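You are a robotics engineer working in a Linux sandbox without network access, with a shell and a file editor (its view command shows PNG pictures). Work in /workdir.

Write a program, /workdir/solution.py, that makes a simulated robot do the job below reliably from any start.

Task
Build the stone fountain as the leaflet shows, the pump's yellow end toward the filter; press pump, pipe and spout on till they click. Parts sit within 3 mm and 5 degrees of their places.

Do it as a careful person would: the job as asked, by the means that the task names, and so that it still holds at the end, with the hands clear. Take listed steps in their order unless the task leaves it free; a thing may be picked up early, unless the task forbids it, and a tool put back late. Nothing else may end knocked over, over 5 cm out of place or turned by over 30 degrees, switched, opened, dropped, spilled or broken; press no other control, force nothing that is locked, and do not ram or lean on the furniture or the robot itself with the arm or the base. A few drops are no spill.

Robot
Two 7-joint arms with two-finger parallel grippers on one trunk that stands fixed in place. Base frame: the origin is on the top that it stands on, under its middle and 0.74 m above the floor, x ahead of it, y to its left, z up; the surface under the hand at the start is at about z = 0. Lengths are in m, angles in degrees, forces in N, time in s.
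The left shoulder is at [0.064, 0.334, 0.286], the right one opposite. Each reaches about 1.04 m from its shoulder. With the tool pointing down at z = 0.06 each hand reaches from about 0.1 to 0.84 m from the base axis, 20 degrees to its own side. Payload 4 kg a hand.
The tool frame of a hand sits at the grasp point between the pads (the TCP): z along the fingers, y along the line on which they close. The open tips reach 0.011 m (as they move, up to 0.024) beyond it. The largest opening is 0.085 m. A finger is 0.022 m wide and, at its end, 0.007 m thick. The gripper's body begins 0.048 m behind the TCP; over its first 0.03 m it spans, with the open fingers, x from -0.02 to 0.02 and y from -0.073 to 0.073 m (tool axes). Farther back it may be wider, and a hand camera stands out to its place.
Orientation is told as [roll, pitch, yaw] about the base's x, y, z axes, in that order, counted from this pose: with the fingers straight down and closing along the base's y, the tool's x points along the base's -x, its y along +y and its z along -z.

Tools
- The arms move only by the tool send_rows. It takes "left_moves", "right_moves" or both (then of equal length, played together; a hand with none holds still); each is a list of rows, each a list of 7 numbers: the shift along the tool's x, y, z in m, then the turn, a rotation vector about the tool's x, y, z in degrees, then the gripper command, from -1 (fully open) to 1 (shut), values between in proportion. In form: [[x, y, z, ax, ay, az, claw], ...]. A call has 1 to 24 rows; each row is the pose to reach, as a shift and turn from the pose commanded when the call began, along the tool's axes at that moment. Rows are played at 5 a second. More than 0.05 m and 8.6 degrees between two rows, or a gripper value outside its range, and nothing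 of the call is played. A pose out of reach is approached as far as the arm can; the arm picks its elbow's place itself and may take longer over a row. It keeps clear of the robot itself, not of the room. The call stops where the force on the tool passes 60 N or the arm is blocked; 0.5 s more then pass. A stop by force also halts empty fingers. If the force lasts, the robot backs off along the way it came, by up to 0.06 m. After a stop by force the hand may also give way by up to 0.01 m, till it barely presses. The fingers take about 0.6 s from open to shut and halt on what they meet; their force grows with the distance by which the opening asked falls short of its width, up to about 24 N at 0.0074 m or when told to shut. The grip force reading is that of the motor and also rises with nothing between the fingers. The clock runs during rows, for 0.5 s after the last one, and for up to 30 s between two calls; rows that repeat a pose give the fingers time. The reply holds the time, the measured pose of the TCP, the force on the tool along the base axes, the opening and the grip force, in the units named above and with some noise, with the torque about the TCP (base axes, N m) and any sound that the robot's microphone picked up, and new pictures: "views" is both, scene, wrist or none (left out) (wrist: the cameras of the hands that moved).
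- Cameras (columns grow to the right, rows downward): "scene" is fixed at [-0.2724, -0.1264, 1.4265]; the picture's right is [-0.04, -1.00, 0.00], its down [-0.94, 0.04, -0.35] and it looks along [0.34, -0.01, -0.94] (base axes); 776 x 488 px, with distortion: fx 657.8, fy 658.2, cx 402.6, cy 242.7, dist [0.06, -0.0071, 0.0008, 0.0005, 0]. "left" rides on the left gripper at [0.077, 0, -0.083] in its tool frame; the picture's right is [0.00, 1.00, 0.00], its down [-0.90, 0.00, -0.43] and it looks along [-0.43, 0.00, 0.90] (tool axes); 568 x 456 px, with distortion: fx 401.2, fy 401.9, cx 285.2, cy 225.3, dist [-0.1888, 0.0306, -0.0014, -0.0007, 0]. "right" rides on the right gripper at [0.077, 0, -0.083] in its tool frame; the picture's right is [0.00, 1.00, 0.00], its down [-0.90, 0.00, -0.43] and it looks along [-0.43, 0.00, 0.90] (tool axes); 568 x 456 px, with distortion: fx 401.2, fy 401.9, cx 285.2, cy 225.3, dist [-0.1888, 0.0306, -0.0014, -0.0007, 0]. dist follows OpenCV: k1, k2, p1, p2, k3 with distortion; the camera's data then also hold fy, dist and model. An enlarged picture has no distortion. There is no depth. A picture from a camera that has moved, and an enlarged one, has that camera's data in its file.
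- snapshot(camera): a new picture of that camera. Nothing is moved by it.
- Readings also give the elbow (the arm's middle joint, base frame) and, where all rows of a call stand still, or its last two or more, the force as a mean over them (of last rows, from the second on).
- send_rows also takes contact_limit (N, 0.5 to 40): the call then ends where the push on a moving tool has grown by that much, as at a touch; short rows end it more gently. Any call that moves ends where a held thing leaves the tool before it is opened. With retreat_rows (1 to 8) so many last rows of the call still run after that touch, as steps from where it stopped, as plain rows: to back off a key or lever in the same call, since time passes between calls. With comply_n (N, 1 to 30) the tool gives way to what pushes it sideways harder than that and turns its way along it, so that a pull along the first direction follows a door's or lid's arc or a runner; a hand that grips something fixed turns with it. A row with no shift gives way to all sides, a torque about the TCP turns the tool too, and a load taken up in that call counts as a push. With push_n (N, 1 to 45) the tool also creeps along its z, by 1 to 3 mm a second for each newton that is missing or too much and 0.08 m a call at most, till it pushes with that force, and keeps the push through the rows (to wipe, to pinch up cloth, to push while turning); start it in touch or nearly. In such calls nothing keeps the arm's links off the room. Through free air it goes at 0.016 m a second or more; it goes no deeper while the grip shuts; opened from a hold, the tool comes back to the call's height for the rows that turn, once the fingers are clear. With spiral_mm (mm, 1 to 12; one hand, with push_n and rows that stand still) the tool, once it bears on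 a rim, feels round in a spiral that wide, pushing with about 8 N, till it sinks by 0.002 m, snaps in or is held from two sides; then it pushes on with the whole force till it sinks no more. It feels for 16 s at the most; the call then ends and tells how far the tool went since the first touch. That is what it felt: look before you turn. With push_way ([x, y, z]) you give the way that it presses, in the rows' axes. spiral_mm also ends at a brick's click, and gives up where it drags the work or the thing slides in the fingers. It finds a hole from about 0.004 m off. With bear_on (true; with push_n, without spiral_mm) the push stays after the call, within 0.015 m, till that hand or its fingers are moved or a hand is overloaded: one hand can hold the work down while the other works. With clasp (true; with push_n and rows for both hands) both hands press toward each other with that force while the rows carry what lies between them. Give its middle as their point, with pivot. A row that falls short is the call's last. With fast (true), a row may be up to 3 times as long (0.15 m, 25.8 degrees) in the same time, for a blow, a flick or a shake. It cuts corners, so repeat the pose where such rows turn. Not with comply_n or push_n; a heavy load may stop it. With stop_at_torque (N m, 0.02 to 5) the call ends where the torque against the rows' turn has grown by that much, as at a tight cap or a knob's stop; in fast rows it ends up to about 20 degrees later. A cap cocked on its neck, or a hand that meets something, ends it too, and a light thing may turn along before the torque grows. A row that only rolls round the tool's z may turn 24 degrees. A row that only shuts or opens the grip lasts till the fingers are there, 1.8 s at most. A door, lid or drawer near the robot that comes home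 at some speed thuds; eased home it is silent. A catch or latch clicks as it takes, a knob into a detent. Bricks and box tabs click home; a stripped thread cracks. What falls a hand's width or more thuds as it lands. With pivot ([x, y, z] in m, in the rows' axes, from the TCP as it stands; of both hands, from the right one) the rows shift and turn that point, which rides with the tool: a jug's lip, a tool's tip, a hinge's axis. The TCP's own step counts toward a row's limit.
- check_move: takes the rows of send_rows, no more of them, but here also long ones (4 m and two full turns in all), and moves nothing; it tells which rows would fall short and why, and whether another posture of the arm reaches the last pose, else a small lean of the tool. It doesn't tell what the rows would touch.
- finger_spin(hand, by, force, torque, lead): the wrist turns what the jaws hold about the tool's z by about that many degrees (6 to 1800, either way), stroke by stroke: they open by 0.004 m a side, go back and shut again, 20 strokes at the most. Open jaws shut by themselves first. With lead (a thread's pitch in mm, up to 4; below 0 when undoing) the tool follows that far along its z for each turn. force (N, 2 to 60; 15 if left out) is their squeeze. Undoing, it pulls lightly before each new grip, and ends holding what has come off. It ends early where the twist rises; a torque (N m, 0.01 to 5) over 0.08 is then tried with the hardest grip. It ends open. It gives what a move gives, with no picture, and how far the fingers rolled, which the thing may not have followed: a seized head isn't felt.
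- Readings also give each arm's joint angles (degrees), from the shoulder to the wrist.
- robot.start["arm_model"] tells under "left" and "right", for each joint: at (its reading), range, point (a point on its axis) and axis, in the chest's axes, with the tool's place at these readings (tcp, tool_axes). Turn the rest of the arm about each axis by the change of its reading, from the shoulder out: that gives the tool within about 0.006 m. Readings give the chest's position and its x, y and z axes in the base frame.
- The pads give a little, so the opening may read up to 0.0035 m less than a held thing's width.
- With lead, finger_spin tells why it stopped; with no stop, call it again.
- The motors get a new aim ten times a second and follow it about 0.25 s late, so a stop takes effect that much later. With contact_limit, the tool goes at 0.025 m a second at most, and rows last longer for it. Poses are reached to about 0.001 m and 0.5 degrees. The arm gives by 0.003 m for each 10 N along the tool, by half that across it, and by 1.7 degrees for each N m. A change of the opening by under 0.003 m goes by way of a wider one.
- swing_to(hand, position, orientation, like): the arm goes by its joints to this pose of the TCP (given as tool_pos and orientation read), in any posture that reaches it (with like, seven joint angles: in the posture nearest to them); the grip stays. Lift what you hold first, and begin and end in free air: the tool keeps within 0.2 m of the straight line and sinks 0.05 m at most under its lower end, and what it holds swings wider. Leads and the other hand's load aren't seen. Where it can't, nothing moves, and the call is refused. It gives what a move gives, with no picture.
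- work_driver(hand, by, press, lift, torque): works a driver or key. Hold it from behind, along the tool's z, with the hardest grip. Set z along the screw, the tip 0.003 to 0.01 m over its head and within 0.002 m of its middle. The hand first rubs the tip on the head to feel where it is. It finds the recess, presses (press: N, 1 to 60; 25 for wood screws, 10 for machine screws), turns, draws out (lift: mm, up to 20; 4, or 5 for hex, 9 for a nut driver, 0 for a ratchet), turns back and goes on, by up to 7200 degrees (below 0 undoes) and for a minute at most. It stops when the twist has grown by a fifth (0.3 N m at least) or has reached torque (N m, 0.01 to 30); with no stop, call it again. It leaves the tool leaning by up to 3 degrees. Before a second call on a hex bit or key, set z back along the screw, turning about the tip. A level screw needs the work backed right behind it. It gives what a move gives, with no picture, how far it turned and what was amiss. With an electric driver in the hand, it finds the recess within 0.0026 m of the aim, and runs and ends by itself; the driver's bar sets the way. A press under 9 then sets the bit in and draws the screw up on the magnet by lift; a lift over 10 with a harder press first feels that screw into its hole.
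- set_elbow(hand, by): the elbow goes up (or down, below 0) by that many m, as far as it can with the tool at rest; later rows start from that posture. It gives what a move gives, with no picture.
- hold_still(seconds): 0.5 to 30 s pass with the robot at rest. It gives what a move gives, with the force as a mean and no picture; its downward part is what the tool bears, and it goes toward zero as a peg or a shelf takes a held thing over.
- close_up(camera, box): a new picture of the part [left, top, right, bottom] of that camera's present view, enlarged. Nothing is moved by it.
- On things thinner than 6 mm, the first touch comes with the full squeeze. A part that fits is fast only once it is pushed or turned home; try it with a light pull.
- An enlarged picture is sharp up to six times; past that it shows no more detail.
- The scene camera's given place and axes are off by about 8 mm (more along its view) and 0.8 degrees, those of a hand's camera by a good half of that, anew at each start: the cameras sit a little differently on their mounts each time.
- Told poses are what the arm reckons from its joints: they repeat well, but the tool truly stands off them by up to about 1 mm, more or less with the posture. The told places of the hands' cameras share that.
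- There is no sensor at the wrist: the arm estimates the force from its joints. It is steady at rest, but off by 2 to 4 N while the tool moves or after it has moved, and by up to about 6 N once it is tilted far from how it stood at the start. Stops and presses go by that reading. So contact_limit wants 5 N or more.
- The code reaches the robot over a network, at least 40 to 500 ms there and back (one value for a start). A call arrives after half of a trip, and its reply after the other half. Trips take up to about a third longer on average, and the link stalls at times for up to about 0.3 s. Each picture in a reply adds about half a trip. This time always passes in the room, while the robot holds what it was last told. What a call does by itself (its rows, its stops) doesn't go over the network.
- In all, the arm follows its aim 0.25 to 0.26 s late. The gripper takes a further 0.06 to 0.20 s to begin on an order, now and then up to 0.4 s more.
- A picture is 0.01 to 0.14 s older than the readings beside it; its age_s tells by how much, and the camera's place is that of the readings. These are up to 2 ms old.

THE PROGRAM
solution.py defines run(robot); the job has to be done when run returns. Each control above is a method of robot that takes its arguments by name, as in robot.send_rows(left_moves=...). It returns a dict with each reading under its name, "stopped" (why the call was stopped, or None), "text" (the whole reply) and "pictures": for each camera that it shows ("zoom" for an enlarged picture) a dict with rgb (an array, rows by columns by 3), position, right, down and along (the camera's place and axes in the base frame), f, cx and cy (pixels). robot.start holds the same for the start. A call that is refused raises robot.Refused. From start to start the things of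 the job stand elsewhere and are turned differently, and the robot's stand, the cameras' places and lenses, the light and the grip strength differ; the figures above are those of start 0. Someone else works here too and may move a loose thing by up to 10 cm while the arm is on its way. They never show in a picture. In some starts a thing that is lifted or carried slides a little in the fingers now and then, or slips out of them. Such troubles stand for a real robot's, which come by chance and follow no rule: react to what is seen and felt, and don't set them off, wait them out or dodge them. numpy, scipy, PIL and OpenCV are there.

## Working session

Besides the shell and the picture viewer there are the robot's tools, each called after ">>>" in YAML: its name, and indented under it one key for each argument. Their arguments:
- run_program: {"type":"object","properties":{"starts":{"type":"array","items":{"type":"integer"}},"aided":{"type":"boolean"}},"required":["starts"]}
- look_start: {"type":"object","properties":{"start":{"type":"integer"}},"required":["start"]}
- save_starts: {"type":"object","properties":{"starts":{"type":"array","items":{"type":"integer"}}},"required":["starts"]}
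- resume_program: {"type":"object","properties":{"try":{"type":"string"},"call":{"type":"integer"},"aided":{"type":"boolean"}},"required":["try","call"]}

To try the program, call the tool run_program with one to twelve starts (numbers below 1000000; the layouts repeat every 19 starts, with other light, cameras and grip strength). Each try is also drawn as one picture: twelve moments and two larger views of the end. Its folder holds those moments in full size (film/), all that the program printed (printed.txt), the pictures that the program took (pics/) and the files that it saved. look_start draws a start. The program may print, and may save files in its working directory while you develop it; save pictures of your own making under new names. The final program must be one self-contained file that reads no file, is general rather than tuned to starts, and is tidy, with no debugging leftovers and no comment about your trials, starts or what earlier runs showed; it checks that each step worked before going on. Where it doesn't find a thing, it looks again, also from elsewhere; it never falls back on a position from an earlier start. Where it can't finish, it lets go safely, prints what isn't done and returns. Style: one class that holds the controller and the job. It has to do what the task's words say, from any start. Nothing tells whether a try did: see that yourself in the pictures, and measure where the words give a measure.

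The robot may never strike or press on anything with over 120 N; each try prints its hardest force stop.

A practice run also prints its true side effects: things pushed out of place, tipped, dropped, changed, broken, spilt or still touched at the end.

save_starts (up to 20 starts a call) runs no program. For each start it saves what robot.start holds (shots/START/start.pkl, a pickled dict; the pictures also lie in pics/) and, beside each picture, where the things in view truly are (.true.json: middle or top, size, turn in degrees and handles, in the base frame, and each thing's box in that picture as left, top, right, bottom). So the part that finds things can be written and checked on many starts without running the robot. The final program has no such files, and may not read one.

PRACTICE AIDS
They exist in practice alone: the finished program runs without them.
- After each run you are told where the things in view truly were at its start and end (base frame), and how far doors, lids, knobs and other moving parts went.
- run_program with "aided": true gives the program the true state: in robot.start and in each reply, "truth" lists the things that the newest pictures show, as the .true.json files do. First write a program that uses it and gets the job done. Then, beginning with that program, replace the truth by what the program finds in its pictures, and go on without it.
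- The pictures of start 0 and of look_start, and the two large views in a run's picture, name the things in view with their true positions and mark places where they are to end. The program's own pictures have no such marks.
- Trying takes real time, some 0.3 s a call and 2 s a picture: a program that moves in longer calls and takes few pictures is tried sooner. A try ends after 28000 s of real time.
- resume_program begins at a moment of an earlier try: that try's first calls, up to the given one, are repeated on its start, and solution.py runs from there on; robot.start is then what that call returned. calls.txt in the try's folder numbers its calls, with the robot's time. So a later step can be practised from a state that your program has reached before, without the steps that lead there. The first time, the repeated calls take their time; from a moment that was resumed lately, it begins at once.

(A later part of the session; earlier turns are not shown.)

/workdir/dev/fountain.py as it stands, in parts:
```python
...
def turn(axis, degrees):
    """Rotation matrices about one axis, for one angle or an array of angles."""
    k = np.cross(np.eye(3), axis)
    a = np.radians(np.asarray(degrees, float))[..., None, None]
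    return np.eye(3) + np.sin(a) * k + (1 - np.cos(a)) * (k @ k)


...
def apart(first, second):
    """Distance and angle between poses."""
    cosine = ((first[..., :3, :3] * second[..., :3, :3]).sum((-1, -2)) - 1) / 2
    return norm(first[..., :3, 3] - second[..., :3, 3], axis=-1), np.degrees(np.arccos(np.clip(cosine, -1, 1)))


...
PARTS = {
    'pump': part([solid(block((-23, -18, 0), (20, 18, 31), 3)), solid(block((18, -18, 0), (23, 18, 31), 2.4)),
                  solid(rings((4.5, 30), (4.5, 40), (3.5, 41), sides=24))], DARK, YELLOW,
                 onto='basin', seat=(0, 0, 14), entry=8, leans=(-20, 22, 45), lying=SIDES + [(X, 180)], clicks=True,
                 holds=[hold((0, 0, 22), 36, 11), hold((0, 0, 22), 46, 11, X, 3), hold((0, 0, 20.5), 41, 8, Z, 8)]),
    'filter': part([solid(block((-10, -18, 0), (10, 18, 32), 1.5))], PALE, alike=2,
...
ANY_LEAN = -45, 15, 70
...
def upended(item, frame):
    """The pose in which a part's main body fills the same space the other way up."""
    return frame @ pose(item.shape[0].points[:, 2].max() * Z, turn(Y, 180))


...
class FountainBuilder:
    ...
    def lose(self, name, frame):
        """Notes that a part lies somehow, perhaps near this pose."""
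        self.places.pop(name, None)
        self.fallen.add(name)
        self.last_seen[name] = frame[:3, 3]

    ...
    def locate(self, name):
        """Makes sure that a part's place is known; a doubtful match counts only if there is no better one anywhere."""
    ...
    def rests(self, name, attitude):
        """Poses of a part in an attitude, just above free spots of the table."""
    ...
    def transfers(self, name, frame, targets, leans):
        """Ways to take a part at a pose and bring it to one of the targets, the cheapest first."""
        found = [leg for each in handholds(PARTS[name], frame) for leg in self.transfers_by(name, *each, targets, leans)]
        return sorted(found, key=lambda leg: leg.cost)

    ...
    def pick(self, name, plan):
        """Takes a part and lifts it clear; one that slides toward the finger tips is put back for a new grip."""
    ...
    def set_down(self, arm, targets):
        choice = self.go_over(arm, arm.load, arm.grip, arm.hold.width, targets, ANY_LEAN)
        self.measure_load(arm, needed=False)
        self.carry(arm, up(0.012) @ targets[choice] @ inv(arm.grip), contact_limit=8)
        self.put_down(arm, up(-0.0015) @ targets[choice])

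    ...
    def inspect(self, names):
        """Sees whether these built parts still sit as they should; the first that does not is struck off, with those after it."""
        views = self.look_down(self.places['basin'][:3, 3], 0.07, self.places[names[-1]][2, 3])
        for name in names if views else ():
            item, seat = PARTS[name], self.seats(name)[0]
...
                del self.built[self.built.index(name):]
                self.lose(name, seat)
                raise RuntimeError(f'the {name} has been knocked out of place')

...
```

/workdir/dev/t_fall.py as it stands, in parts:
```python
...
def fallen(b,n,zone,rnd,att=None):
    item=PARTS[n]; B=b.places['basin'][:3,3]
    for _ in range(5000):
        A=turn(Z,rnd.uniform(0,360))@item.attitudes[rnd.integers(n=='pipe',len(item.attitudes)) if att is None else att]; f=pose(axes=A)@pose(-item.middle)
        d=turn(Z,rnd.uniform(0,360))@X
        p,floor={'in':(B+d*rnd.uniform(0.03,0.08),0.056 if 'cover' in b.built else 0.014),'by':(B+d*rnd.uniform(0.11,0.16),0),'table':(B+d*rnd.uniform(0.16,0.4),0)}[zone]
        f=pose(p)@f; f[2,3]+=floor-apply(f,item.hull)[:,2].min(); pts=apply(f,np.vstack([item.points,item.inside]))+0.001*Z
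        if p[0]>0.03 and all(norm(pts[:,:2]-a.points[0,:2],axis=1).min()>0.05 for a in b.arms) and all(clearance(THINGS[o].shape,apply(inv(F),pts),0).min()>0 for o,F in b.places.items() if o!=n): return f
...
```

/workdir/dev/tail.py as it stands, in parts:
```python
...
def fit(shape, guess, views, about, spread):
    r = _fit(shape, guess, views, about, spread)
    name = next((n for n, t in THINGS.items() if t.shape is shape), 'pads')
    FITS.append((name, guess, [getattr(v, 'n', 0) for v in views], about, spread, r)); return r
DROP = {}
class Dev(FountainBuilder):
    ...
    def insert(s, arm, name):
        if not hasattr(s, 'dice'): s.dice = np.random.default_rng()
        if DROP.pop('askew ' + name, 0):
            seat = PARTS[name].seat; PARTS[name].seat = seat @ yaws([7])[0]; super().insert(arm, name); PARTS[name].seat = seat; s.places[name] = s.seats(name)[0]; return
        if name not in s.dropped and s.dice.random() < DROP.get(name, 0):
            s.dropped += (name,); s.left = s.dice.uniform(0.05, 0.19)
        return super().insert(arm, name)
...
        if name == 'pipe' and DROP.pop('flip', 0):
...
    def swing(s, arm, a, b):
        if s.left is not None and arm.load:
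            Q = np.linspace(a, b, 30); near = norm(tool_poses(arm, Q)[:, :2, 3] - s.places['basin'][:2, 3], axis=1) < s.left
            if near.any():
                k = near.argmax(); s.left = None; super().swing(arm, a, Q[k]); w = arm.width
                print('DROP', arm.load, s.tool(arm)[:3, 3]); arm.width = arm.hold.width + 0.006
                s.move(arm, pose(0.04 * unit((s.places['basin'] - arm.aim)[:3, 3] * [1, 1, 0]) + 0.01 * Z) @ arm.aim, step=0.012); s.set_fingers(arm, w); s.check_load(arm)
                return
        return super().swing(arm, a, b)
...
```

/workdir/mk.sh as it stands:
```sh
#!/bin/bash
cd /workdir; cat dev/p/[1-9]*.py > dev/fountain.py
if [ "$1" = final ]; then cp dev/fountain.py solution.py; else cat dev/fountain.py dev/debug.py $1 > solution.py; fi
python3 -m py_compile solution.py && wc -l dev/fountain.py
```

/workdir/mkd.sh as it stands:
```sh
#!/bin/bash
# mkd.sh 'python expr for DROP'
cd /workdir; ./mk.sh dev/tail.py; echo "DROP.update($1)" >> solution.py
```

```bash
cd /workdir && python3 - <<'E'
import sys
sys.path.insert(0,'/workdir'); from sub import sub, cut
sub(8,"""            (_, stayed), (frame, moved) = (fit(item.shape, seat, views, seat, (1.5, 1.5, 1, 0.1, 0.1, angle)) for angle in (0.7, 15))
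            if stayed < 0.3 or (moved > stayed + 0.05 and apart(frame, seat)[1] > 4):
""","""            near, far = (fit(item.shape, seat, views, seat, (1.5, 1.5, 1, 0.1, 0.1, angle)) for angle in (0.7, 15))
            frame, support = far if far[1] > near[1] + 0.05 else near
            if support < 0.3 or apart(frame, seat)[1] > 4:
""")
s=open('/workdir/dev/tail.py').read()
a=s.index("        if name == 'pipe' and DROP.pop('flip', 0):"); b=s.index("        if DROP.pop('askew '")
s=s[:a]+s[b:]
s=s.replace("    def swing(s, arm, a, b):","""    def advance(s, name):
        if name == 'pipe' and DROP.pop('flip', 0):
            p = s.transfers(name, s.places[name], s.rests(name, PARTS[name].attitudes[1]), ANY_LEAN)[0]
            s.pick(name, p); s.set_down(p.arm, p.target[None]); s.locate(name)
            s.places[name] = upended(PARTS[name], s.places[name]); PARTS[name].reversible = False; s.fallen.add(name); return
        return super().advance(name)
    def swing(s, arm, a, b):""")
open('/workdir/dev/tail.py','w').write(s)
E
./mkd.sh '{"flip":1,"askew red stone":1}'
```

```text
1703 dev/fountain.py
```

>>> run_program:
  starts: [27,38]
  aided: true

```text
start 27: the program ran to its end; ended at 116 s after 72 calls; force stops 0; side effects: none; picture: runs/032_start27/film.png
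truly, at the start (base frame, m): fountain basin middle [0.364, -0.086, 0.032], turned -86.0 degrees; filter block middle [0.193, -0.063, 0.016], turned -56.0 degrees; basin cover middle [0.409, 0.269, 0.01], turned 13.0 degrees; large black stone middle [0.334, -0.528, 0.012], turned -107.0 degrees; red stone middle [0.185, -0.292, 0.011], turned -44.0 degrees; green stone middle [0.302, -0.268, 0.01], turned -127.0 degrees; small white stone middle [0.444, -0.261, 0.009], turned -178.0 degrees; cordless pump middle [0.157, -0.173, 0.021], turned -5.0 degrees; copper pipe middle [0.351, 0.09, 0.071], turned 98.0 degrees; copper spout middle [0.292, -0.349, 0.012], turned 65.0 degrees; leaflet middle [0.63, -0.254, 0.133], turned -89.0 degrees; peg stand middle [0.351, 0.09, 0.015], turned 98.0 degrees
truly, at the end (base frame, m): fountain basin middle [0.364, -0.086, 0.032], turned -86.0 degrees; filter block middle [0.367, -0.127, 0.03], turned -86.0 degrees; basin cover middle [0.409, 0.269, 0.01], turned 13.0 degrees; large black stone middle [0.334, -0.528, 0.012], turned -107.0 degrees; red stone middle [0.185, -0.292, 0.011], turned -44.0 degrees; green stone middle [0.302, -0.268, 0.01], turned -127.0 degrees; small white stone middle [0.444, -0.261, 0.009], turned -178.0 degrees; cordless pump middle [0.364, -0.086, 0.035], turned -86.0 degrees; copper pipe middle [0.351, 0.09, 0.071], turned 98.0 degrees; copper spout middle [0.292, -0.349, 0.012], turned 65.0 degrees; peg stand middle [0.351, 0.09, 0.015], turned 98.0 degrees; leaflet middle [0.63, -0.254, 0.133], turned -89.0 degrees
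built; 2; cpu 15; IndexError: list index out of range

start 38: the program ran to its end; ended at 131 s after 76 calls; force stops 0; side effects: none; picture: runs/032_start38/film.png
truly, at the start (base frame, m): fountain basin middle [0.26, -0.185, 0.032], turned -91.0 degrees; filter block middle [0.104, -0.087, 0.016], turned 53.0 degrees; basin cover middle [0.293, 0.24, 0.01], turned -62.0 degrees; large black stone middle [0.246, -0.602, 0.012], turned 10.0 degrees; red stone middle [0.226, -0.359, 0.011], turned 25.0 degrees; green stone middle [0.02, -0.46, 0.01], turned -84.0 degrees; small white stone middle [0.344, -0.408, 0.009], turned -116.0 degrees; cordless pump middle [0.127, -0.014, 0.021], turned -163.0 degrees; copper pipe middle [0.268, -0.008, 0.071], turned 109.0 degrees; copper spout middle [0.356, -0.016, 0.012], turned 2.0 degrees; leaflet middle [0.498, -0.189, 0.133], turned -91.0 degrees; peg stand middle [0.268, -0.008, 0.015], turned 109.0 degrees
truly, at the end (base frame, m): fountain basin middle [0.26, -0.185, 0.032], turned -91.0 degrees; filter block middle [0.26, -0.226, 0.03], turned 90.0 degrees; basin cover middle [0.293, 0.24, 0.01], turned -62.0 degrees; large black stone middle [0.246, -0.602, 0.012], turned 10.0 degrees; red stone middle [0.226, -0.359, 0.011], turned 25.0 degrees; green stone middle [0.02, -0.46, 0.01], turned -84.0 degrees; small white stone middle [0.344, -0.408, 0.009], turned -116.0 degrees; cordless pump middle [0.26, -0.185, 0.035], turned -91.0 degrees; copper pipe middle [0.268, -0.008, 0.071], turned 109.0 degrees; copper spout middle [0.356, -0.016, 0.012], turned 2.0 degrees; leaflet middle [0.498, -0.189, 0.133], turned -91.0 degrees; peg stand middle [0.268, -0.008, 0.015],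 turned 109.0 degrees
built; 2; cpu 13; IndexError: list index out of range
```

```bash
cd /workdir && grep -H "^EXC" -A8 runs/032_start27/log.txt | tail -6; grep -HE "^(HOME|EXAMINE).* pipe " runs/0[23]*/log.txt | grep -vE "tilt [0-9.]+/0 " | cut -c1-170 | head -30
```

```text
runs/032_start27/log.txt-         ~~~~~~~^^
runs/032_start27/log.txt-  File "solution.py", line 1695, in build
runs/032_start27/log.txt-    self.assemble()
runs/032_start27/log.txt-    ~~~~~~~~~~~~~^^
runs/032_start27/log.txt-  File "solution.py", line 1675, in assemble
runs/032_start27/log.txt-    self.work_on(name)
runs/020_start3/log.txt:EXAMINE 95 pipe [ 0.38 -0.06  0.01] True err [ 0.25  0.41 -1.83] yaw -3.8 tilt 82.9/97 foot -0.002
runs/020_start3/log.txt:HOME pipe False 129.5mm 83.0deg err [ 0.25  0.41 -1.83] yaw -3.8 tilt 82.9/97 foot -0.002
runs/020_start3/log.txt:EXAMINE 103 pipe [ 0.39 -0.07  0.01] True err [ 0.19  0.34 -0.88] yaw -3.9 tilt 82.6/97 foot -0.002
runs/020_start3/log.txt:HOME pipe False 129.1mm 82.8deg err [ 0.19  0.34 -0.88] yaw -3.9 tilt 82.6/97 foot -0.002
runs/020_start3/log.txt:EXAMINE 111 pipe [ 0.39 -0.07  0.01] True err [ 0.01  0.32 -1.62] yaw -4.0 tilt 82.7/97 foot -0.002
runs/020_start3/log.txt:HOME pipe False 129.1mm 82.9deg err [ 0.01  0.32 -1.62] yaw -4.0 tilt 82.7/97 foot -0.002
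runs/020_start3/log.txt:EXAMINE 119 pipe [ 0.38 -0.06  0.01] True err [ 0.2   0.28 -1.09] yaw -4.1 tilt 82.5/97 foot -0.002
runs/020_start3/log.txt:HOME pipe False 129.0mm 82.7deg err [ 0.2   0.28 -1.09] yaw -4.1 tilt 82.5/97 foot -0.002
runs/020_start3/log.txt:HOME pipe False 130.5mm 82.7deg err [ 0.2   1.09 -3.71] yaw -4.1 tilt 82.5/97 foot -0.002
runs/020_start3/log.txt:EXAMINE 136 pipe [ 0.38 -0.06  0.01] True err [ 0.09  0.4  -1.36] yaw -3.9 tilt 82.6/97 foot -0.002
runs/020_start3/log.txt:HOME pipe False 129.2mm 82.8deg err [ 0.09  0.4  -1.36] yaw -3.9 tilt 82.6/97 foot -0.002
runs/020_start3/log.txt:EXAMINE 144 pipe [ 0.39 -0.07  0.01] True err [ 0.07  0.38 -1.6 ] yaw -4.0 tilt 82.6/97 foot -0.002
runs/020_start3/log.txt:HOME pipe False 129.2mm 82.8deg err [ 0.07  0.38 -1.6 ] yaw -4.0 tilt 82.6/97 foot -0.002
runs/020_start3/log.txt:EXAMINE 152 pipe [ 0.38 -0.06  0.01] True err [ 0.23  0.45 -1.25] yaw -4.1 tilt 82.5/97 foot -0.002
runs/020_start3/log.txt:HOME pipe False 129.2mm 82.7deg err [ 0.23  0.45 -1.25] yaw -4.1 tilt 82.5/97 foot -0.002
runs/020_start3/log.txt:HOME pipe False 130.3mm 82.7deg err [ 0.26  0.96 -3.66] yaw -4.2 tilt 82.5/97 foot -0.002
runs/020_start3/log.txt:EXAMINE 169 pipe [ 0.38 -0.06  0.01] True err [-43.05  32.88 -25.63] yaw 1.8 tilt 7.1/97 foot -0.002
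runs/020_start3/log.txt:HOME pipe False 203.9mm 7.1deg err [-43.05  32.88 -25.63] yaw 1.8 tilt 7.1/97 foot -0.002
runs/020_start3/log.txt:HOME pipe False 209.5mm 7.4deg err [-34.31  31.01 -37.24] yaw 4.3 tilt 7.1/97 foot -0.002
runs/020_start3/log.txt:HOME pipe False 222.3mm 7.3deg err [-27.09  26.34 -62.41] yaw 3.9 tilt 7.1/97 foot -0.002
runs/020_start3/log.txt:EXAMINE 193 pipe [ 0.39 -0.07  0.01] True err [-0.1   0.23 -1.96] yaw -4.1 tilt 82.2/97 foot -0.002
runs/020_start3/log.txt:HOME pipe False 129.1mm 82.4deg err [-0.1   0.23 -1.96] yaw -4.1 tilt 82.2/97 foot -0.002
runs/025_start7/log.txt:EXAMINE 127 pipe [ 0.38 -0.08  0.  ] False 
runs/025_start7/log.txt:EXAMINE 140 pipe [0.36 0.08 0.01] False 
runs/025_start7/log.txt:EXAMINE 149 pipe [0.4  0.12 0.01] False 
runs/025_start7/log.txt:EXAMINE 165 pipe [0.43 0.51 0.01] False 
runs/025_start7/log.txt:EXAMINE 172 pipe [0.5  0.28 0.  ] False 
runs/029_start24/log.txt:EXAMINE 194 pipe [ 0.29 -0.03  0.  ] 0.76 err [-1.13  0.45  0.61] yaw -0.4 tilt 89.3/90 foot 0.014
runs/029_start24/log.txt:HOME pipe False 89.5mm 89.4deg err [-1.13  0.45  0.61] yaw -0.4 tilt 89.3/90 foot 0.014
runs/029_start24/log.txt:EXAMINE 210 pipe [ 0.29 -0.03  0.  ] 0.83 err [ 0.28 -0.27 -0.66] yaw -0.3 tilt 89.3/90 foot 0.013
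```

```bash
cd /workdir && python3 - <<'E'
s=open('/workdir/dev/tail.py').read()
a=s.index("            p = s.transfers(name, s.places[name], s.rests(name, PARTS"); b=s.index("        return super().advance(name)")
s=s[:a]+"""            p = s.transfers(name, s.places[name], s.rests(name, turn(Y, 35)), ANY_LEAN)[0]
            s.pick(name, p); s.set_down(p.arm, p.target[None]); s.lose(name, p.target); s.locate(name)
            if s.places[name][:3, 2] @ p.target[:3, 2] > 0: s.places[name] = upended(PARTS[name], s.places[name])
            PARTS[name].reversible = False; print('FLIPPED', s.places[name][:3, 2], p.target[:3, 2]); return
"""+s[b:]
open('/workdir/dev/tail.py','w').write(s)
E
./mkd.sh '{"flip":1,"askew red stone":1}'
```

```text
1703 dev/fountain.py
```

>>> run_program:
  starts: [27,38]
  aided: true

```text
start 27: the program ran to its end; ended at 2331 s after 1180 calls; force stops 0; side effects: none; picture: runs/033_start27/film.png
truly, at the start (base frame, m): fountain basin middle [0.364, -0.086, 0.032], turned -86.0 degrees; filter block middle [0.193, -0.063, 0.016], turned -56.0 degrees; basin cover middle [0.409, 0.269, 0.01], turned 13.0 degrees; large black stone middle [0.334, -0.528, 0.012], turned -107.0 degrees; red stone middle [0.185, -0.292, 0.011], turned -44.0 degrees; green stone middle [0.302, -0.268, 0.01], turned -127.0 degrees; small white stone middle [0.444, -0.261, 0.009], turned -178.0 degrees; cordless pump middle [0.157, -0.173, 0.021], turned -5.0 degrees; copper pipe middle [0.351, 0.09, 0.071], turned 98.0 degrees; copper spout middle [0.292, -0.349, 0.012], turned 65.0 degrees; leaflet middle [0.63, -0.254, 0.133], turned -89.0 degrees; peg stand middle [0.351, 0.09, 0.015], turned 98.0 degrees
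truly, at the end (base frame, m): fountain basin middle [0.364, -0.086, 0.032], turned -86.0 degrees; filter block middle [0.367, -0.127, 0.03], turned -86.0 degrees; basin cover middle [0.409, 0.269, 0.01], turned 13.0 degrees; large black stone middle [0.334, -0.528, 0.012], turned -107.0 degrees; red stone middle [0.185, -0.292, 0.011], turned -44.0 degrees; green stone middle [0.302, -0.268, 0.01], turned -127.0 degrees; small white stone middle [0.444, -0.261, 0.009], turned -178.0 degrees; cordless pump middle [0.364, -0.086, 0.035], turned -86.0 degrees; copper pipe middle [0.22, 0.154, 0.059], turned 2.0 degrees; copper spout middle [0.293, -0.347, 0.012], turned 70.0 degrees
built; 2; cpu 459; right arm has no clear way; right arm has no clear way; right arm has no clear way; right arm has no clear way; right arm has no clear way; right arm has no clear way; pipe cannot be put there as it is held; pipe fell; pipe does not go home; fingers are not round the pipe; pipe fell; fingers are not round the pipe

start 38: the program ran to its end; ended at 6029 s after 2625 calls; force stops 0; side effects: none; picture: runs/033_start38/film.png
truly, at the start (base frame, m): fountain basin middle [0.26, -0.185, 0.032], turned -91.0 degrees; filter block middle [0.104, -0.087, 0.016], turned 53.0 degrees; basin cover middle [0.293, 0.24, 0.01], turned -62.0 degrees; large black stone middle [0.246, -0.602, 0.012], turned 10.0 degrees; red stone middle [0.226, -0.359, 0.011], turned 25.0 degrees; green stone middle [0.02, -0.46, 0.01], turned -84.0 degrees; small white stone middle [0.344, -0.408, 0.009], turned -116.0 degrees; cordless pump middle [0.127, -0.014, 0.021], turned -163.0 degrees; copper pipe middle [0.268, -0.008, 0.071], turned 109.0 degrees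; copper spout middle [0.356, -0.016, 0.012], turned 2.0 degrees; leaflet middle [0.498, -0.189, 0.133], turned -91.0 degrees; peg stand middle [0.268, -0.008, 0.015], turned 109.0 degrees
truly, at the end (base frame, m): fountain basin middle [0.26, -0.185, 0.032], turned -91.0 degrees; filter block middle [0.259, -0.226, 0.03], turned 89.0 degrees; basin cover middle [0.293, 0.24, 0.01], turned -62.0 degrees; large black stone middle [0.246, -0.602, 0.012], turned 10.0 degrees; red stone middle [0.226, -0.359, 0.011], turned 25.0 degrees; green stone middle [0.02, -0.46, 0.01], turned -84.0 degrees; small white stone middle [0.344, -0.408, 0.009], turned -116.0 degrees; cordless pump middle [0.26, -0.185, 0.035], turned -90.0 degrees; copper pipe middle [0.453, 0.151, 0.059], turned -131.0 degrees; copper spout middle [0.356, -0.016, 0.012], turned 2.0 degrees
built; 2; cpu 926; pipe does not go home; pipe does not go home; pipe fell; pipe has gone from its place; pipe is not to be found; pipe has gone from its place; pipe has gone from its place; pipe has gone from its place; fingers are not round the pipe; pipe has gone from its place; pipe has gone from its place; pipe has gone from its place
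```

```bash
cd /workdir && for r in 033_start27 033_start38; do echo == $r; grep -E "^(FLIPPED|HOME pipe|setback|PLAN pipe|EXAMINE)" runs/$r/log.txt | cut -c1-150 | head -44; done
```

```text
== 033_start27
HOME pipe False 178.7mm 4.2deg err [-0.58 -0.23  0.5 ] yaw 6.9 tilt 0.0/0 foot 0.012
EXAMINE 99 pipe [0.23 0.17 0.01] 0.89 err [0.77 0.65 1.09] yaw -1.4 tilt 90.0/90 foot -0.002
FLIPPED [-0.96  0.27 -0.  ] [ 0.55 -0.17  0.82]
HOME pipe False 253.3mm 90.1deg err [0.77 0.65 1.09] yaw -1.4 tilt 90.0/90 foot -0.002
PLAN pipe right cost 13.2 lean 29 staged w12 [ 59.  47.   0.  84. -32.  62. 124.] 4.0s
HOME pipe False 264.2mm 92.2deg err [ 0.81  0.19 -2.5 ] yaw -2.1 tilt 92.1/90 foot -0.002
PLAN pipe right cost 10.0 lean 43 direct w12 [  76.   66.  -57.   85. -102. -102.   24.] 0.7s
setback: the right arm has no clear way
HOME pipe False 263.6mm 92.2deg err [0.81 0.19 1.5 ] yaw -2.1 tilt 92.1/90 foot -0.002
PLAN pipe right cost 9.9 lean 43 direct w12 [  76.   66.  -57.   85.   78.  102. -156.] 0.8s
setback: the right arm has no clear way
HOME pipe False 263.5mm 92.2deg err [0.81 0.19 2.  ] yaw -2.1 tilt 92.1/90 foot -0.002
PLAN pipe right cost 11.5 lean 50 direct w12 [-103.  -68.  125.   86.  -99. -106.   22.] 0.8s
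setback: the right arm has no clear way
HOME pipe False 263.5mm 92.2deg err [0.81 0.19 2.  ] yaw -2.1 tilt 92.1/90 foot -0.002
PLAN pipe right cost 11.3 lean 50 direct w12 [-103.  -68.  125.   86.   81.  106. -158.] 0.7s
setback: the right arm has no clear way
HOME pipe False 263.5mm 92.2deg err [0.81 0.19 2.  ] yaw -2.1 tilt 92.1/90 foot -0.002
PLAN pipe right cost 17.7 lean 50 direct w12 [  80.   69.  -55.   83. -100. -107.   22.] 0.7s
setback: the right arm has no clear way
HOME pipe False 263.5mm 92.2deg err [0.81 0.19 2.  ] yaw -2.1 tilt 92.1/90 foot -0.002
PLAN pipe right cost 16.9 lean 50 direct w12 [  80.   69.  -55.   83.   81.  107. -158.] 0.7s
setback: the right arm has no clear way
HOME pipe False 263.5mm 92.2deg err [0.81 0.19 2.  ] yaw -2.1 tilt 92.1/90 foot -0.002
PLAN pipe right cost 14.8 lean 29 staged w12 [ 63.  46.   0.  87. -31.  62. 128.] 6.0s
setback: the pipe cannot be put there as it is held
HOME pipe False 240.3mm 90.6deg err [ 0.23  0.86 -1.06] yaw 1.3 tilt 90.6/90 foot -0.002
PLAN pipe right cost 26.7 lean 50 staged w12 [ 31.  48. -35. 126.  40. -24.  16.] 4.5s
setback: the pipe is not between the fingers
EXAMINE 155 pipe [0.18 0.16 0.01] 0.94 err [0.91 0.8  0.95] yaw -2.3 tilt 89.9/90 foot -0.002
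HOME pipe False 242.0mm 90.0deg err [0.91 0.8  0.95] yaw -2.3 tilt 89.9/90 foot -0.002
PLAN pipe right cost 15.3 lean 8 staged w12 [75. 39. -0. 93. -7. 42. 40.] 4.4s
HOME pipe False 242.2mm 90.4deg err [ 0.61  0.23 -0.95] yaw -4.7 tilt 90.2/90 foot -0.002
PLAN pipe left cost 9.4 lean 64 direct w12 [-64.  71. -53. 125.   3.  46. 123.] 1.4s
setback: the pipe does not go home
HOME pipe False 502.2mm 90.4deg err [-1.03  0.4  -1.12] yaw 2.9 tilt 90.3/90 foot -0.002
PLAN pipe left cost 8.1 lean 64 direct w12 [ 50.  78. -26.  47. -48.  56. 110.] 2.5s
setback: the fingers are not round the pipe
HOME pipe False 502.3mm 90.4deg err [-1.12  0.24  0.38] yaw 2.9 tilt 90.3/90 foot -0.002
PLAN pipe right cost 9.0 lean 57 direct w12 [-26.  66. -57. 125.  49.  95. 146.] 2.3s
setback: the pipe is not between the fingers
EXAMINE 286 pipe [ 0.27 -0.38  0.01] 0.91 err [ 1.4  -1.21  1.89] yaw -2.1 tilt 90.1/90 foot -0.002
HOME pipe False 374.3mm 90.3deg err [ 1.4  -1.21  1.89] yaw -2.1 tilt 90.1/90 foot -0.002
PLAN pipe right cost 11.4 lean 43 direct w12 [-28.  62. -61. 107.  42.  93. 150.] 1.5s
== 033_start38
HOME pipe False 179.3mm 0.6deg err [ 1.13 -0.79  0.5 ] yaw -4.1 tilt 0.0/0 foot 0.012
EXAMINE 103 pipe [0.42 0.14 0.01] 0.93 err [-0.53  0.28  0.99] yaw 1.6 tilt 89.9/90 foot -0.002
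FLIPPED [ 1.   -0.07 -0.  ] [-0.57  0.04  0.82]
HOME pipe False 343.0mm 90.1deg err [-0.53  0.28  0.99] yaw 1.6 tilt 90.1/90 foot -0.002
PLAN pipe right cost 11.8 lean 8 staged w12 [ 45.  57.   0.  54.  -6.  75. 133.] 5.4s
HOME pipe False 329.4mm 89.9deg err [ 0.65  0.53 -1.24] yaw -6.1 tilt 89.8/90 foot -0.002
PLAN pipe right cost 6.6 lean 43 direct w12 [ 47.  53.   0.  81. -33.  79. 145.] 1.5s
setback: the pipe does not go home
HOME pipe False 543.0mm 90.4deg err [-0.73  2.03  0.23] yaw -7.5 tilt 90.4/90 foot -0.001
PLAN pipe right cost 6.0 lean 50 direct w12 [ 60.  45.  -0. 112. -23. -28.  12.] 2.5s
setback: the pipe does not go home
HOME pipe False 309.9mm 0.3deg err [ 0.65 -0.42  1.87] yaw 3.5 tilt 0.3/180 foot 0.0
PLAN pipe right cost 3.8 lean 22 direct w12 [  14.   19.   75.  127.   -8.   67. -143.] 2.5s
setback: the pipe is not between the fingers
EXAMINE 286 pipe [ 0.17 -0.48  0.15] 0.47 err [36.76 94.89 -3.41] yaw 6.3 tilt 7.2/180 foot 0.0
EXAMINE 293 pipe [ 0.26 -0.18  0.  ] 0.48 err [ 95.17 267.88  -2.33] yaw 2.4 tilt 166.9/180 foot 0.0
EXAMINE 308 pipe [ 0.14 -0.54  0.01] 0.42 err [ 2.5  -0.74  2.66] yaw -3.9 tilt 178.0/180 foot 0.0
EXAMINE 328 pipe [0.29 0.24 0.  ] 0.05 err [146.38 700.43  10.27] yaw 0.4 tilt 0.4/180 foot 0.0
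EXAMINE 335 pipe [ 0.27 -0.01  0.  ] 0.31 err [121.87 461.45  -4.02] yaw 7.0 tilt 12.4/180 foot 0.0
EXAMINE 342 pipe [ 0.26 -0.32  0.  ] 0.46 err [ 65.09 123.71  19.38] yaw 6.4 tilt 173.2/180 foot 0.0
EXAMINE 349 pipe [ 0.38 -0.25  0.  ] 0.00 err [115.84 266.41   9.48] yaw 0.1 tilt 12.8/180 foot 0.0
EXAMINE 358 pipe [ 0.38 -0.11  0.  ] 0.47 err [114.14 276.53   4.81] yaw -0.4 tilt 151.5/180 foot 0.0
EXAMINE 365 pipe [ 0.14 -0.11  0.  ] 0.00 err [ 89.32 266.83 -12.2 ] yaw -1.8 tilt 153.8/180 foot 0.0
EXAMINE 372 pipe [ 0.14 -0.25  0.  ] 0.53 err [ 88.94 267.86  17.62] yaw -6.2 tilt 164.1/180 foot 0.0
HOME pipe False 96.0mm 164.1deg err [ 88.94 267.86  17.62] yaw -6.2 tilt 164.1/180 foot 0.0
PLAN pipe left cost 5.0 lean 15 staged w12 [ 62.  46.   0.  67. -15.  72. 113.] 7.6s
setback: the pipe has gone from its place
EXAMINE 392 pipe [ 0.26 -0.18  0.  ] 0.00 err [ 90.21 267.93  10.63] yaw 0.0 tilt 19.4/180 foot 0.0
EXAMINE 416 pipe [ 0.14 -0.54  0.01] 0.21 err [ 0.41  0.22 10.3 ] yaw -0.3 tilt 179.5/180 foot 0.0
EXAMINE 428 pipe [0.29 0.24 0.  ] 0.07 err [148.73 704.32  12.2 ] yaw -2.5 tilt 0.4/180 foot 0.0
EXAMINE 435 pipe [ 0.27 -0.01  0.  ] 0.29 err [ 88.83 468.34  -5.51] yaw -2.9 tilt 11.5/180 foot 0.0
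EXAMINE 442 pipe [ 0.26 -0.32  0.  ] 0.00 err [105.11 258.56   7.78] yaw 4.5 tilt 18.6/180 foot 0.0
EXAMINE 449 pipe [ 0.38 -0.25  0.  ] 0.44 err [112.3  266.25  30.32] yaw 0.7 tilt 177.0/180 foot 0.0
EXAMINE 456 pipe [ 0.38 -0.11  0.  ] 0.00 err [113.34 271.7   -2.39] yaw 5.9 tilt 152.6/180 foot 0.0
EXAMINE 466 pipe [ 0.14 -0.11  0.  ] 0.00 err [ 86.83 267.43 -11.26] yaw 2.2 tilt 28.7/180 foot 0.0
EXAMINE 474 pipe [ 0.14 -0.25  0.  ] 0.42 err [ 80.66 265.89  33.9 ] yaw -2.8 tilt 18.3/180 foot 0.0
setback: the pipe is not to be found
EXAMINE 482 pipe [ 0.26 -0.18  0.  ] 0.00 err [ 86.86 268.26  13.16] yaw -5.4 tilt 172.1/180 foot 0.0
EXAMINE 493 pipe [ 0.14 -0.54  0.01] 0.20 err [ 0.32 -0.15 11.11] yaw -3.0 tilt 179.4/180 foot 0.0
EXAMINE 515 pipe [0.29 0.24 0.  ] 0.05 err [154.82 667.69  -3.1 ] yaw -4.4 tilt 0.2/180 foot 0.0
EXAMINE 522 pipe [ 0.27 -0.01  0.  ] 0.40 err [122.17 462.32  -5.53] yaw -3.6 tilt 167.3/180 foot 0.0
EXAMINE 529 pipe [ 0.26 -0.32  0.  ] 0.00 err [ 96.06 258.19  20.77] yaw 3.8 tilt 14.3/180 foot 0.0
EXAMINE 536 pipe [ 0.38 -0.25  0.  ] 0.36 err [108.5  266.68  14.76] yaw -6.9 tilt 8.6/180 foot 0.0
EXAMINE 544 pipe [ 0.38 -0.11  0.  ] 0.00 err [ 96.8 273.9  -4.1] yaw 0.7 tilt 149.2/180 foot 0.0
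```

```bash
cd /workdir && n=$(grep -n "does not go home" runs/033_start38/log.txt | head -1 | cut -d: -f1); sed -n "$((n-75)),${n}p" runs/033_start38/log.txt | cut -c1-210
```

```text
SURVEY 107 lost [] new [] moved [] pipe [0.93] err [1.06 0.03 0.99] yaw 1.5 tilt 90.1/90 foot -0.002
  [108] t199 send_ r [473.4 132.2  28.2] F[0.2, 1.1, -0.1] o26.1/0 {'contact_limit': 10}   
SURVEY 109 lost [] new [] moved [] pipe [0.95] err [1.94 0.1  0.99] yaw 1.5 tilt 90.1/90 foot -0.002
  [110] t200 send_ r [473.4 132.3  28.3] F[-0.5, 0.7, 0.1] o12.1/22    
  [111] t202 send_ r [473.5 132.6  58.1] F[-1.0, 0.3, 0.5] o12.1/21    
LOAD 112 pipe [0.97 0.97 0.97] change [ 0.24 -0.24 -0.88] [ 0.09  0.14 -0.01] err [1.17 0.17 0.41] yaw -3.7 tilt 90.1/90 foot 0.027
  [113] t206 swing r [226.9  98.8  59.8] F[0.8, 1.2, 0.0] o12.1/22  dq 1 q [ 64  40   1 100 -12  43 121]  
LOAD 114 pipe [0.97 0.97 0.97] change [ 0.5  -0.11  0.02] [-0.05 -0.26  0.01] err [ 0.74  0.16 -0.3 ] yaw 0.9 tilt 89.6/90 foot 0.029
  [115] t208 send_ r [226.6  97.9  41.5] F[1.4, 0.6, -1.0] o12.1/21 {'contact_limit': 8}   
  [116] t209 send_ r [226.5  98.   28.3] F[-0.9, 1.6, 0.6] o12.1/22 {'contact_limit': 8}   
  [117] t211 send_ r [226.5  98.   28.3] F[-1.6, 0.9, 0.7] o26.5/0    
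  [118] t213 send_ r [226.9  98.6  68.7] F[-0.1, 0.3, -0.3] o26.5/0    
  [119] t214 send_ r [227.   98.3  98. ] F[-1.5, 0.5, -0.1] o85.0/0    
HOME pipe False 329.4mm 89.9deg err [ 0.65  0.53 -1.24] yaw -6.1 tilt 89.8/90 foot -0.002
PLAN pipe right cost 6.6 lean 43 direct w12 [ 47.  53.   0.  81. -33.  79. 145.] 1.5s
  [121] t219 swing r [236.3  98.7  95.7] F[-3.7, -0.5, -1.4] o85.0/0  dq 4 q [ 44  53  -4  80 -30  78 142]  
SURVEY 122 lost [] new [] moved [] pipe [0.92] err [0.12 0.3  0.26] yaw -6.1 tilt 89.8/90 foot -0.002
  [123] t222 send_ r [236.3  99.3  55.4] F[-3.0, -1.3, 0.0] o26.1/0 {'contact_limit': 10}   
SURVEY 124 lost [] new [] moved [] pipe [0.89] err [0.33 0.7  0.26] yaw -6.0 tilt 89.8/90 foot -0.002
  [125] t224 send_ r [236.2 100.   26.5] F[-3.0, 0.9, 1.3] o26.1/0 {'contact_limit': 10}   
SURVEY 126 lost [] new [] moved [] pipe [0.87] err [0.11 0.95 0.26] yaw -6.1 tilt 89.8/90 foot -0.002
  [127] t226 send_ r [236.7  99.5  26.6] F[-3.1, -0.2, 2.5] o12.1/21    
  [128] t228 send_ r [236.2  99.7  55.7] F[-3.8, -0.9, -2.1] o12.1/20    
LOAD 129 pipe [0.9  0.92 0.92] change [-0.74 -0.13 -0.53] [-0.16  0.96  0.15] err [-0.39  0.73  0.1 ] yaw -3.8 tilt 90.7/90 foot 0.027
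  [130] t231 swing r [220.2  99.7 203.8] F[-3.5, -0.1, -1.9] o12.1/20  dq 2 q [ 44  43  -8  79 -29  86 134]  
  [131] t233 swing r [229.6  86.5 211.9] F[-1.2, 1.2, -0.4] o12.1/20  dq 0 q [ 47  30  -8  90 -20  70 119]  
  [132] t236 swing r [242.4  40.5 219.5] F[-0.5, 0.2, 0.1] o12.1/20  dq 1 q [ 65  20   0 100   2  61  74]  
  [133] t239 swing r [251.4 -48.3 225.3] F[1.3, 2.8, -0.1] o12.1/20  dq 2 q [74 24  1 99 20 79 35]  
  [134] t240 swing r [ 256.8 -162.4  230.6] F[-0.7, 3.5, 1.3] o12.1/21  dq 1 q [ 69  27  -1 108  25  88  22]  
  [135] t242 swing r [ 255.3 -164.1  209. ] F[-0.1, 2.2, 0.3] o12.1/20  dq 2 q [ 69  29  -2 110  25  84  21]  
LOAD 136 pipe [0.93 0.93 0.93] change [ 0.3  -0.2  -0.01] [-0.12  0.12  0.07] err [ 0.68 -1.18  0.44] yaw 5.4 tilt 0.1/179 foot 0.089
  [137] t244 send_ r [ 297.6 -121.9  198.7] F[-0.6, 2.8, 1.3] o12.1/20    
  [139] t247 send_ r [ 212.5 -121.   199.1] F[0.9, 2.5, 0.0] o12.1/20    
SIGHT 140 pump 0.76 change [-0.43  0.85  0.  ] err [-0.01  1.09 -0.5 ] yaw 0.3 tilt 0.0/0 foot 0.014
  [141] t249 send_ r [ 254.8 -162.7  192.4] F[-0.6, 2.1, 0.5] o12.1/20    
LOAD 142 pipe [0.9 0.9 0.9] change [-0.67  0.11 -0.01] [ 0.07  0.44 -0.06] err [ 0.44 -0.59  0.86] yaw 5.4 tilt 0.4/179 foot 0.073
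  [143] t251 send_ r [ 254.6 -162.9  185.1] F[0.2, 2.9, 0.8] o12.1/20 {'contact_limit': 8}   
  [144] t252 send_ r [ 253.5 -162.6  180.4] F[-0.8, 2.1, 1.0] o12.1/20 {'contact_limit': 8}   
  [145] t253 send_ r [ 254.2 -162.6  177. ] F[0.7, 3.3, 1.4] o12.1/21 {'contact_limit': 8}   
  [146] t254 send_ r [ 254.6 -162.7  174.5] F[-1.3, 2.7, 0.7] o12.1/45 {'contact_limit': 8}  stopped in row 2 (right hand): the force on the tool changed by as much as was asked; the commanded pose now l 
  [147] t256 send_ r [ 254.7 -162.7  173.8] F[0.1, 2.5, 0.2] o12.1/45 {'contact_limit': 8}  stopped in row 1 (right hand): the force on the tool changed by as much as was asked; the commanded pose now l 
  [148] t273 send_ r [ 257.9 -162.6  171.7] F[-1.5, 2.8, 8.1] o12.1/45 {'push_n': 8, 'spiral_mm': 3, 'push_way': [0.7501110696304595, -0.0046167902699547625, 0.6612957496199798]}   {'the right tool went since t
  [149] t274 send_ r [ 257.9 -163.3  171.9] F[-0.3, 1.4, 2.1] o12.1/45 {'contact_limit': 8}  stopped in row 1 (right hand): the force on the tool changed by as much as was asked; the commanded pose now l 
LOAD 150 pipe [0.85 0.89 0.86] change [-2.63 -0.84  2.88] [-0.45  0.27  0.44] err [ 0.37 -0.7   0.47] yaw -0.8 tilt 0.7/179 foot 0.055
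  [151] t276 send_ r [ 257.7 -163.5  205.7] F[-0.7, 2.8, -0.2] o12.1/45    
LOAD 152 pipe [0.93 0.93 0.93] change [0.09 0.03 0.  ] [ 0.   -0.11  0.01] err [0.34 0.28 1.24] yaw -0.3 tilt 0.6/179 foot 0.089
  [153] t279 send_ r [ 297.1 -122.1  195.5] F[-1.2, 1.3, 1.1] o11.7/45    
  [155] t282 send_ r [ 212.5 -122.3  196.1] F[-1.1, 2.9, -0.6] o11.7/45    
SIGHT 156 pump 0.78 change [ 0.3  -0.39  0.  ] err [ 0.3  0.7 -0.5] yaw -0.5 tilt 0.0/0 foot 0.014
  [157] t284 send_ r [ 255.2 -165.3  188.9] F[0.4, 3.9, 0.4] o11.7/45    
LOAD 158 pipe [0.9  0.9  0.89] change [-0.5   0.2  -0.02] [ 0.1   0.21 -0.07] err [0.32 0.2  1.31] yaw -0.9 tilt 0.6/180 foot 0.072
  [159] t286 send_ r [ 256.  -164.9  181.5] F[0.7, 2.3, 1.1] o11.7/45 {'contact_limit': 8}   
  [160] t287 send_ r [ 256.1 -165.3  178.4] F[0.8, 3.0, 2.1] o11.7/45 {'contact_limit': 8}   
  [161] t288 send_ r [ 254.6 -164.7  173.6] F[-0.5, 1.8, 1.4] o11.7/45 {'contact_limit': 8}   
  [162] t289 send_ r [ 255.1 -164.9  171.9] F[0.4, 2.6, 2.2] o11.7/45 {'contact_limit': 8}  stopped in row 1 (right hand): the force on the tool changed by as much as was asked; the commanded pose now l 
  [163] t291 send_ r [ 255.  -164.8  171.8] F[-0.3, 3.4, 1.8] o11.7/45 {'contact_limit': 8}  stopped in row 1 (right hand): the force on the tool changed by as much as was asked; the commanded pose now l 
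  [164] t308 send_ r [ 257.7 -164.4  169.7] F[-1.4, 2.7, 4.8] o12.1/44 {'push_n': 8, 'spiral_mm': 3, 'push_way': [0.7454759996828622, -0.012795718705136683, 0.666409636394655]}   {'the right tool went since the
  [165] t309 send_ r [ 257.5 -164.5  169.5] F[-1.4, 2.5, 1.6] o12.1/44 {'contact_limit': 8}  stopped in row 1 (right hand): the force on the tool changed by as much as was asked; the commanded pose now l 
LOAD 166 pipe [0.89 0.89 0.89] change [-4.2   0.11  2.49] [ 0.09  1.74 -0.04] err [-0.3   0.63  0.58] yaw 1.4 tilt 1.7/178 foot 0.055
  [167] t311 send_ r [ 257.3 -163.8  203.2] F[0.0, 2.0, 0.4] o12.1/45    
LOAD 168 pipe [0.92 0.92 0.92] change [ 0.11 -0.03  0.02] [-0.08 -0.08  0.07] err [-0.08  0.9   1.15] yaw 1.0 tilt 2.2/177 foot 0.089
  [169] t314 send_ r [ 297.9 -122.9  193.2] F[0.4, 2.8, 0.6] o12.1/45    
  [171] t316 send_ r [ 212.8 -124.5  193. ] F[0.8, 3.4, -1.2] o12.1/44    
SIGHT 172 pump 0.77 change [-0.28  0.16  0.  ] err [ 0.01  0.87 -0.5 ] yaw -0.0 tilt 0.0/0 foot 0.014
  [173] t319 send_ r [ 255.2 -166.3  186.2] F[0.1, 3.8, -0.1] o12.1/45    
LOAD 174 pipe [0.84 0.84 0.84] change [-3.41  0.33 -0.1 ] [ 0.21  1.62 -0.09] err [-0.18  2.26  0.65] yaw 1.4 tilt 1.8/179 foot 0.072
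  [175] t321 send_ r [ 255.8 -166.1  178.4] F[-0.1, 2.7, 1.0] o12.1/45 {'contact_limit': 8}   
  [176] t322 send_ r [ 254.7 -165.6  174.5] F[-0.5, 2.1, 0.8] o12.1/45 {'contact_limit': 8}   
  [177] t323 send_ r [ 255.9 -165.8  170.7] F[0.7, 2.0, -0.2] o12.1/45 {'contact_limit': 8}   
  [178] t324 send_ r [ 256.2 -166.3  168.2] F[-0.2, 3.8, 1.9] o12.1/44 {'contact_limit': 8}  stopped in row 2 (right hand): the force on the tool changed by as much as was asked; the commanded pose now l 
  [179] t325 send_ r [ 255.2 -166.3  168.2] F[1.1, 1.9, 2.6] o12.1/45 {'contact_limit': 8}  stopped in row 1 (right hand): the force on the tool changed by as much as was asked; the commanded pose now l 
  [180] t343 send_ r [ 258.1 -166.1  166.2] F[-1.3, 4.3, 7.8] o12.1/45 {'push_n': 8, 'spiral_mm': 3, 'push_way': [0.788010753606722, -0.01396771725862389, 0.6155030098015359]}   {'the right tool went since the 
  [181] t344 send_ r [ 257.8 -166.8  166.2] F[-1.0, 2.4, 3.0] o12.1/45 {'contact_limit': 8}  stopped in row 1 (right hand): the force on the tool changed by as much as was asked; the commanded pose now l 
LOAD 182 pipe [0.89 0.89 0.89] change [-0.93  0.07  2.12] [ 0.06  0.4  -0.04] err [-0.29  0.54  0.36] yaw 0.2 tilt 0.4/179 foot 0.055
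  [183] t346 send_ r [ 258.  -166.8  200. ] F[0.3, 2.7, 0.3] o12.1/44    
setback: the pipe does not go home
```

```bash
cd /workdir && cat show.py; cat dev/fake.py | head -60; grep -n "^LOAD .* pipe" runs/033_start38/log.txt | head -5 | cut -c1-60; ls runs/033_start38/pics | head -3; du -sh runs; df -h . | tail -1
```

```text
"""show.py RUN [view numbers | why-names] : sheet of views with the best fit of each thing."""
import sys,glob; sys.path.insert(0,'/workdir/dev')
from fake import *
V,F=views(glob.glob('/workdir/runs/*'+sys.argv[1])[0],[int(a) if a.isdigit() else a for a in sys.argv[2:]]); A=sys.argv[2:]; ims=[]; L=[]
for n,v in V.items():
    if not [a for a in A if a[0]!='-'] or str(n) in A or v.why in A:
        best={}
        for name,g,ns,ab,sp,r in F:
            if n in ns and name!='pads' and r[1]>best.get(name,(0,0.3))[1]: best[name]=r
        ims.append(draw(v,[] if '-raw' in A else [(THINGS[k].shape,r[0]) for k,r in best.items()],0.75)); L.append(f'{n} {v.why}')
c=min(len(ims),2) if len(ims)<3 else 3 if len(ims)<7 else 4 if len(ims)<13 else 6
sheet(ims,cols=c,w=min(568,1440//c),labels=L)
"""Kinematic stand-in for the robot (no pictures) to test planning offline."""
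import sys,pickle,json; sys.path.insert(0,'/workdir/dev')
from fountain import *
NAMES = {'fountain basin': 'basin', 'filter block': 'filter', 'basin cover': 'cover', 'large black stone': 'black stone', 'red stone': 'red stone', 'green stone': 'green stone',
         'small white stone': 'white stone', 'cordless pump': 'pump', 'copper pipe': 'pipe', 'copper spout': 'spout', 'leaflet': 'leaflet', 'peg stand': 'stand'}
np.set_printoptions(precision=2, suppress=True, linewidth=200)
def short(F): return f"{F[:3, 3] * 1000} {Rotation.from_matrix(F[:3, :3]).as_euler('xyz', degrees=True)}"
def tpose(t): return pose([*t['centre'][:2],t['foot_top_z'][0]],turn(Z,t['yaw']))
def truth(s):
    T={}
    for k in (s%19,s%19+19,s%19+38):
        for t in json.load(open(f'/workdir/shots/{k}/pics/000_scene.true.json'))['things']:
            if t['name'] in NAMES and (t['name']!='leaflet' or t['centre'][1]<0.3): T[NAMES[t['name']]]=tpose(t)
    return T
def draw(view, items, gamma=0.7):
    im = (255 * (view.rgb / 255).clip(0,1) ** gamma).astype('u1').copy()
    for shape,frame in items:
        p, n = outline(shape, frame, view)
        for u in project(view, p): cv2.circle(im, tuple(np.round(u * 16).astype(int).tolist()), 14, (255, 0, 255), -1, cv2.LINE_AA, 4)
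    return im
def sheet(ims, f='/workdir/pics/a.png', cols=4, w=372, labels=None):
    ims = [cv2.resize(i, None, fx=w/i.shape[1], fy=w/i.shape[1], interpolation=cv2.INTER_AREA) for i in ims]
    for i,l in zip(ims,labels or []): cv2.putText(i,str(l),(3,14),0,0.45,(255,255,0),1)
    h = max(i.shape[0] for i in ims); w = max(i.shape[1] for i in ims); M = np.zeros((h * -(-len(ims) // cols), w * cols, 3), 'u1')
    for k, i in enumerate(ims): M[k // cols * h:k // cols * h + i.shape[0], k % cols * w:k % cols * w + i.shape[1]] = i
    cv2.imwrite(f, M[..., ::-1])
class Fake:
    class Refused(Exception): pass
    def __init__(s,n):
        s.start=pickle.load(open(f'/workdir/shots/{n}/start.pkl','rb')); s.st={k:v for k,v in s.start.items() if k!='pictures'}
        s.arms={h:upright_arm(s.start['arm_model'][h],s.start['chest position']) for h in('left','right')}; s.swings=0; s.room=99
    def set(s,h,q):
        T=tool_poses(s.arms[h],q)[0]; s.st=dict(s.st); s.st[h+'_joint angles']=list(q); s.st[h+'_tool_pos']=T[:3,3]; s.st[h+'_orientation']=Rotation.from_matrix(T[:3,:3]@TOOL_DOWN).as_euler('xyz',degrees=True); s.room=min(s.room,joint_room(s.arms[h],np.array(q))); return s.st
    def swing_to(s,hand,position,orientation,like):
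        s.swings+=1; s.st['time']+=1+np.abs(np.subtract(like,s.st[hand+'_joint angles'])).max()/20; return s.set(hand,like)
    def send_rows(s,left_moves=None,right_moves=None,**kw):
        h='left' if left_moves else 'right'; q=np.array([s.st[h+'_joint angles']]); T=tool_poses(s.arms[h],q)[0]
        for r in left_moves or right_moves: q=follow(s.arms[h],q,T@nudge(np.r_[r[:3],np.radians(r[3:6])]))[0]; s.st['time']+=.2
        s.st[h+'_opening']=(1-r[6])/2*OPEN or 0.05
        return s.set(h,q[0])
def calls(d,decode=True):
    f=open(d+'/calls.pkl','rb'); out=[]
    while True:
        try: n,kw,r=pickle.load(f)
        except EOFError: return out
        if isinstance(r,dict) and decode:
            for p in r['pictures'].values(): p['rgb']=cv2.imdecode(p['rgb'],1)
        out.append((n,kw,r))
def views(d,only=None):
    only=range(only) if isinstance(only,int) else only
    C=calls(d,False); V,F=pickle.load(open(d+'/views.pkl','rb')); out={}
    for n,v in V.items():
        if only is not None and n not in only and v['why'] not in only: continue
        v=SimpleNamespace(**v); v.n=n; v.rgb=cv2.GaussianBlur(cv2.imdecode(C[n][2]['pictures']['zoom']['rgb'],1).astype('f4'),(0,0),.7); l=np.log(v.rgb+8)
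        v.tint=np.dstack([l[...,0]-l[...,1],l[...,2]-l[...,1],l[...,1]])-v.table; v.hiding=[(THINGS[s].shape if isinstance(s,str) else s,P) for s,P in v.hiding]; out[n]=v
    return out,F
90:LOAD 85 pipe [0.76 0.81 0.71] change [-0.43 -0.16  2.37] 
94:LOAD 89 pipe [0.86 0.86 0.86] change [ 0.   -0.09 -0.01] 
117:LOAD 112 pipe [0.97 0.97 0.97] change [ 0.24 -0.24 -0.88
119:LOAD 114 pipe [0.97 0.97 0.97] change [ 0.5  -0.11  0.02
135:LOAD 129 pipe [0.9  0.92 0.92] change [-0.74 -0.13 -0.53
000_left.json
000_left.png
000_right.json
5.0G	runs
/dev/vda        252G  6.5G   75G   8% /
```

```bash
cd /workdir && python3 show.py 033_start38 85 112 120 129 136 142 -raw
```

```text
(no output)
```

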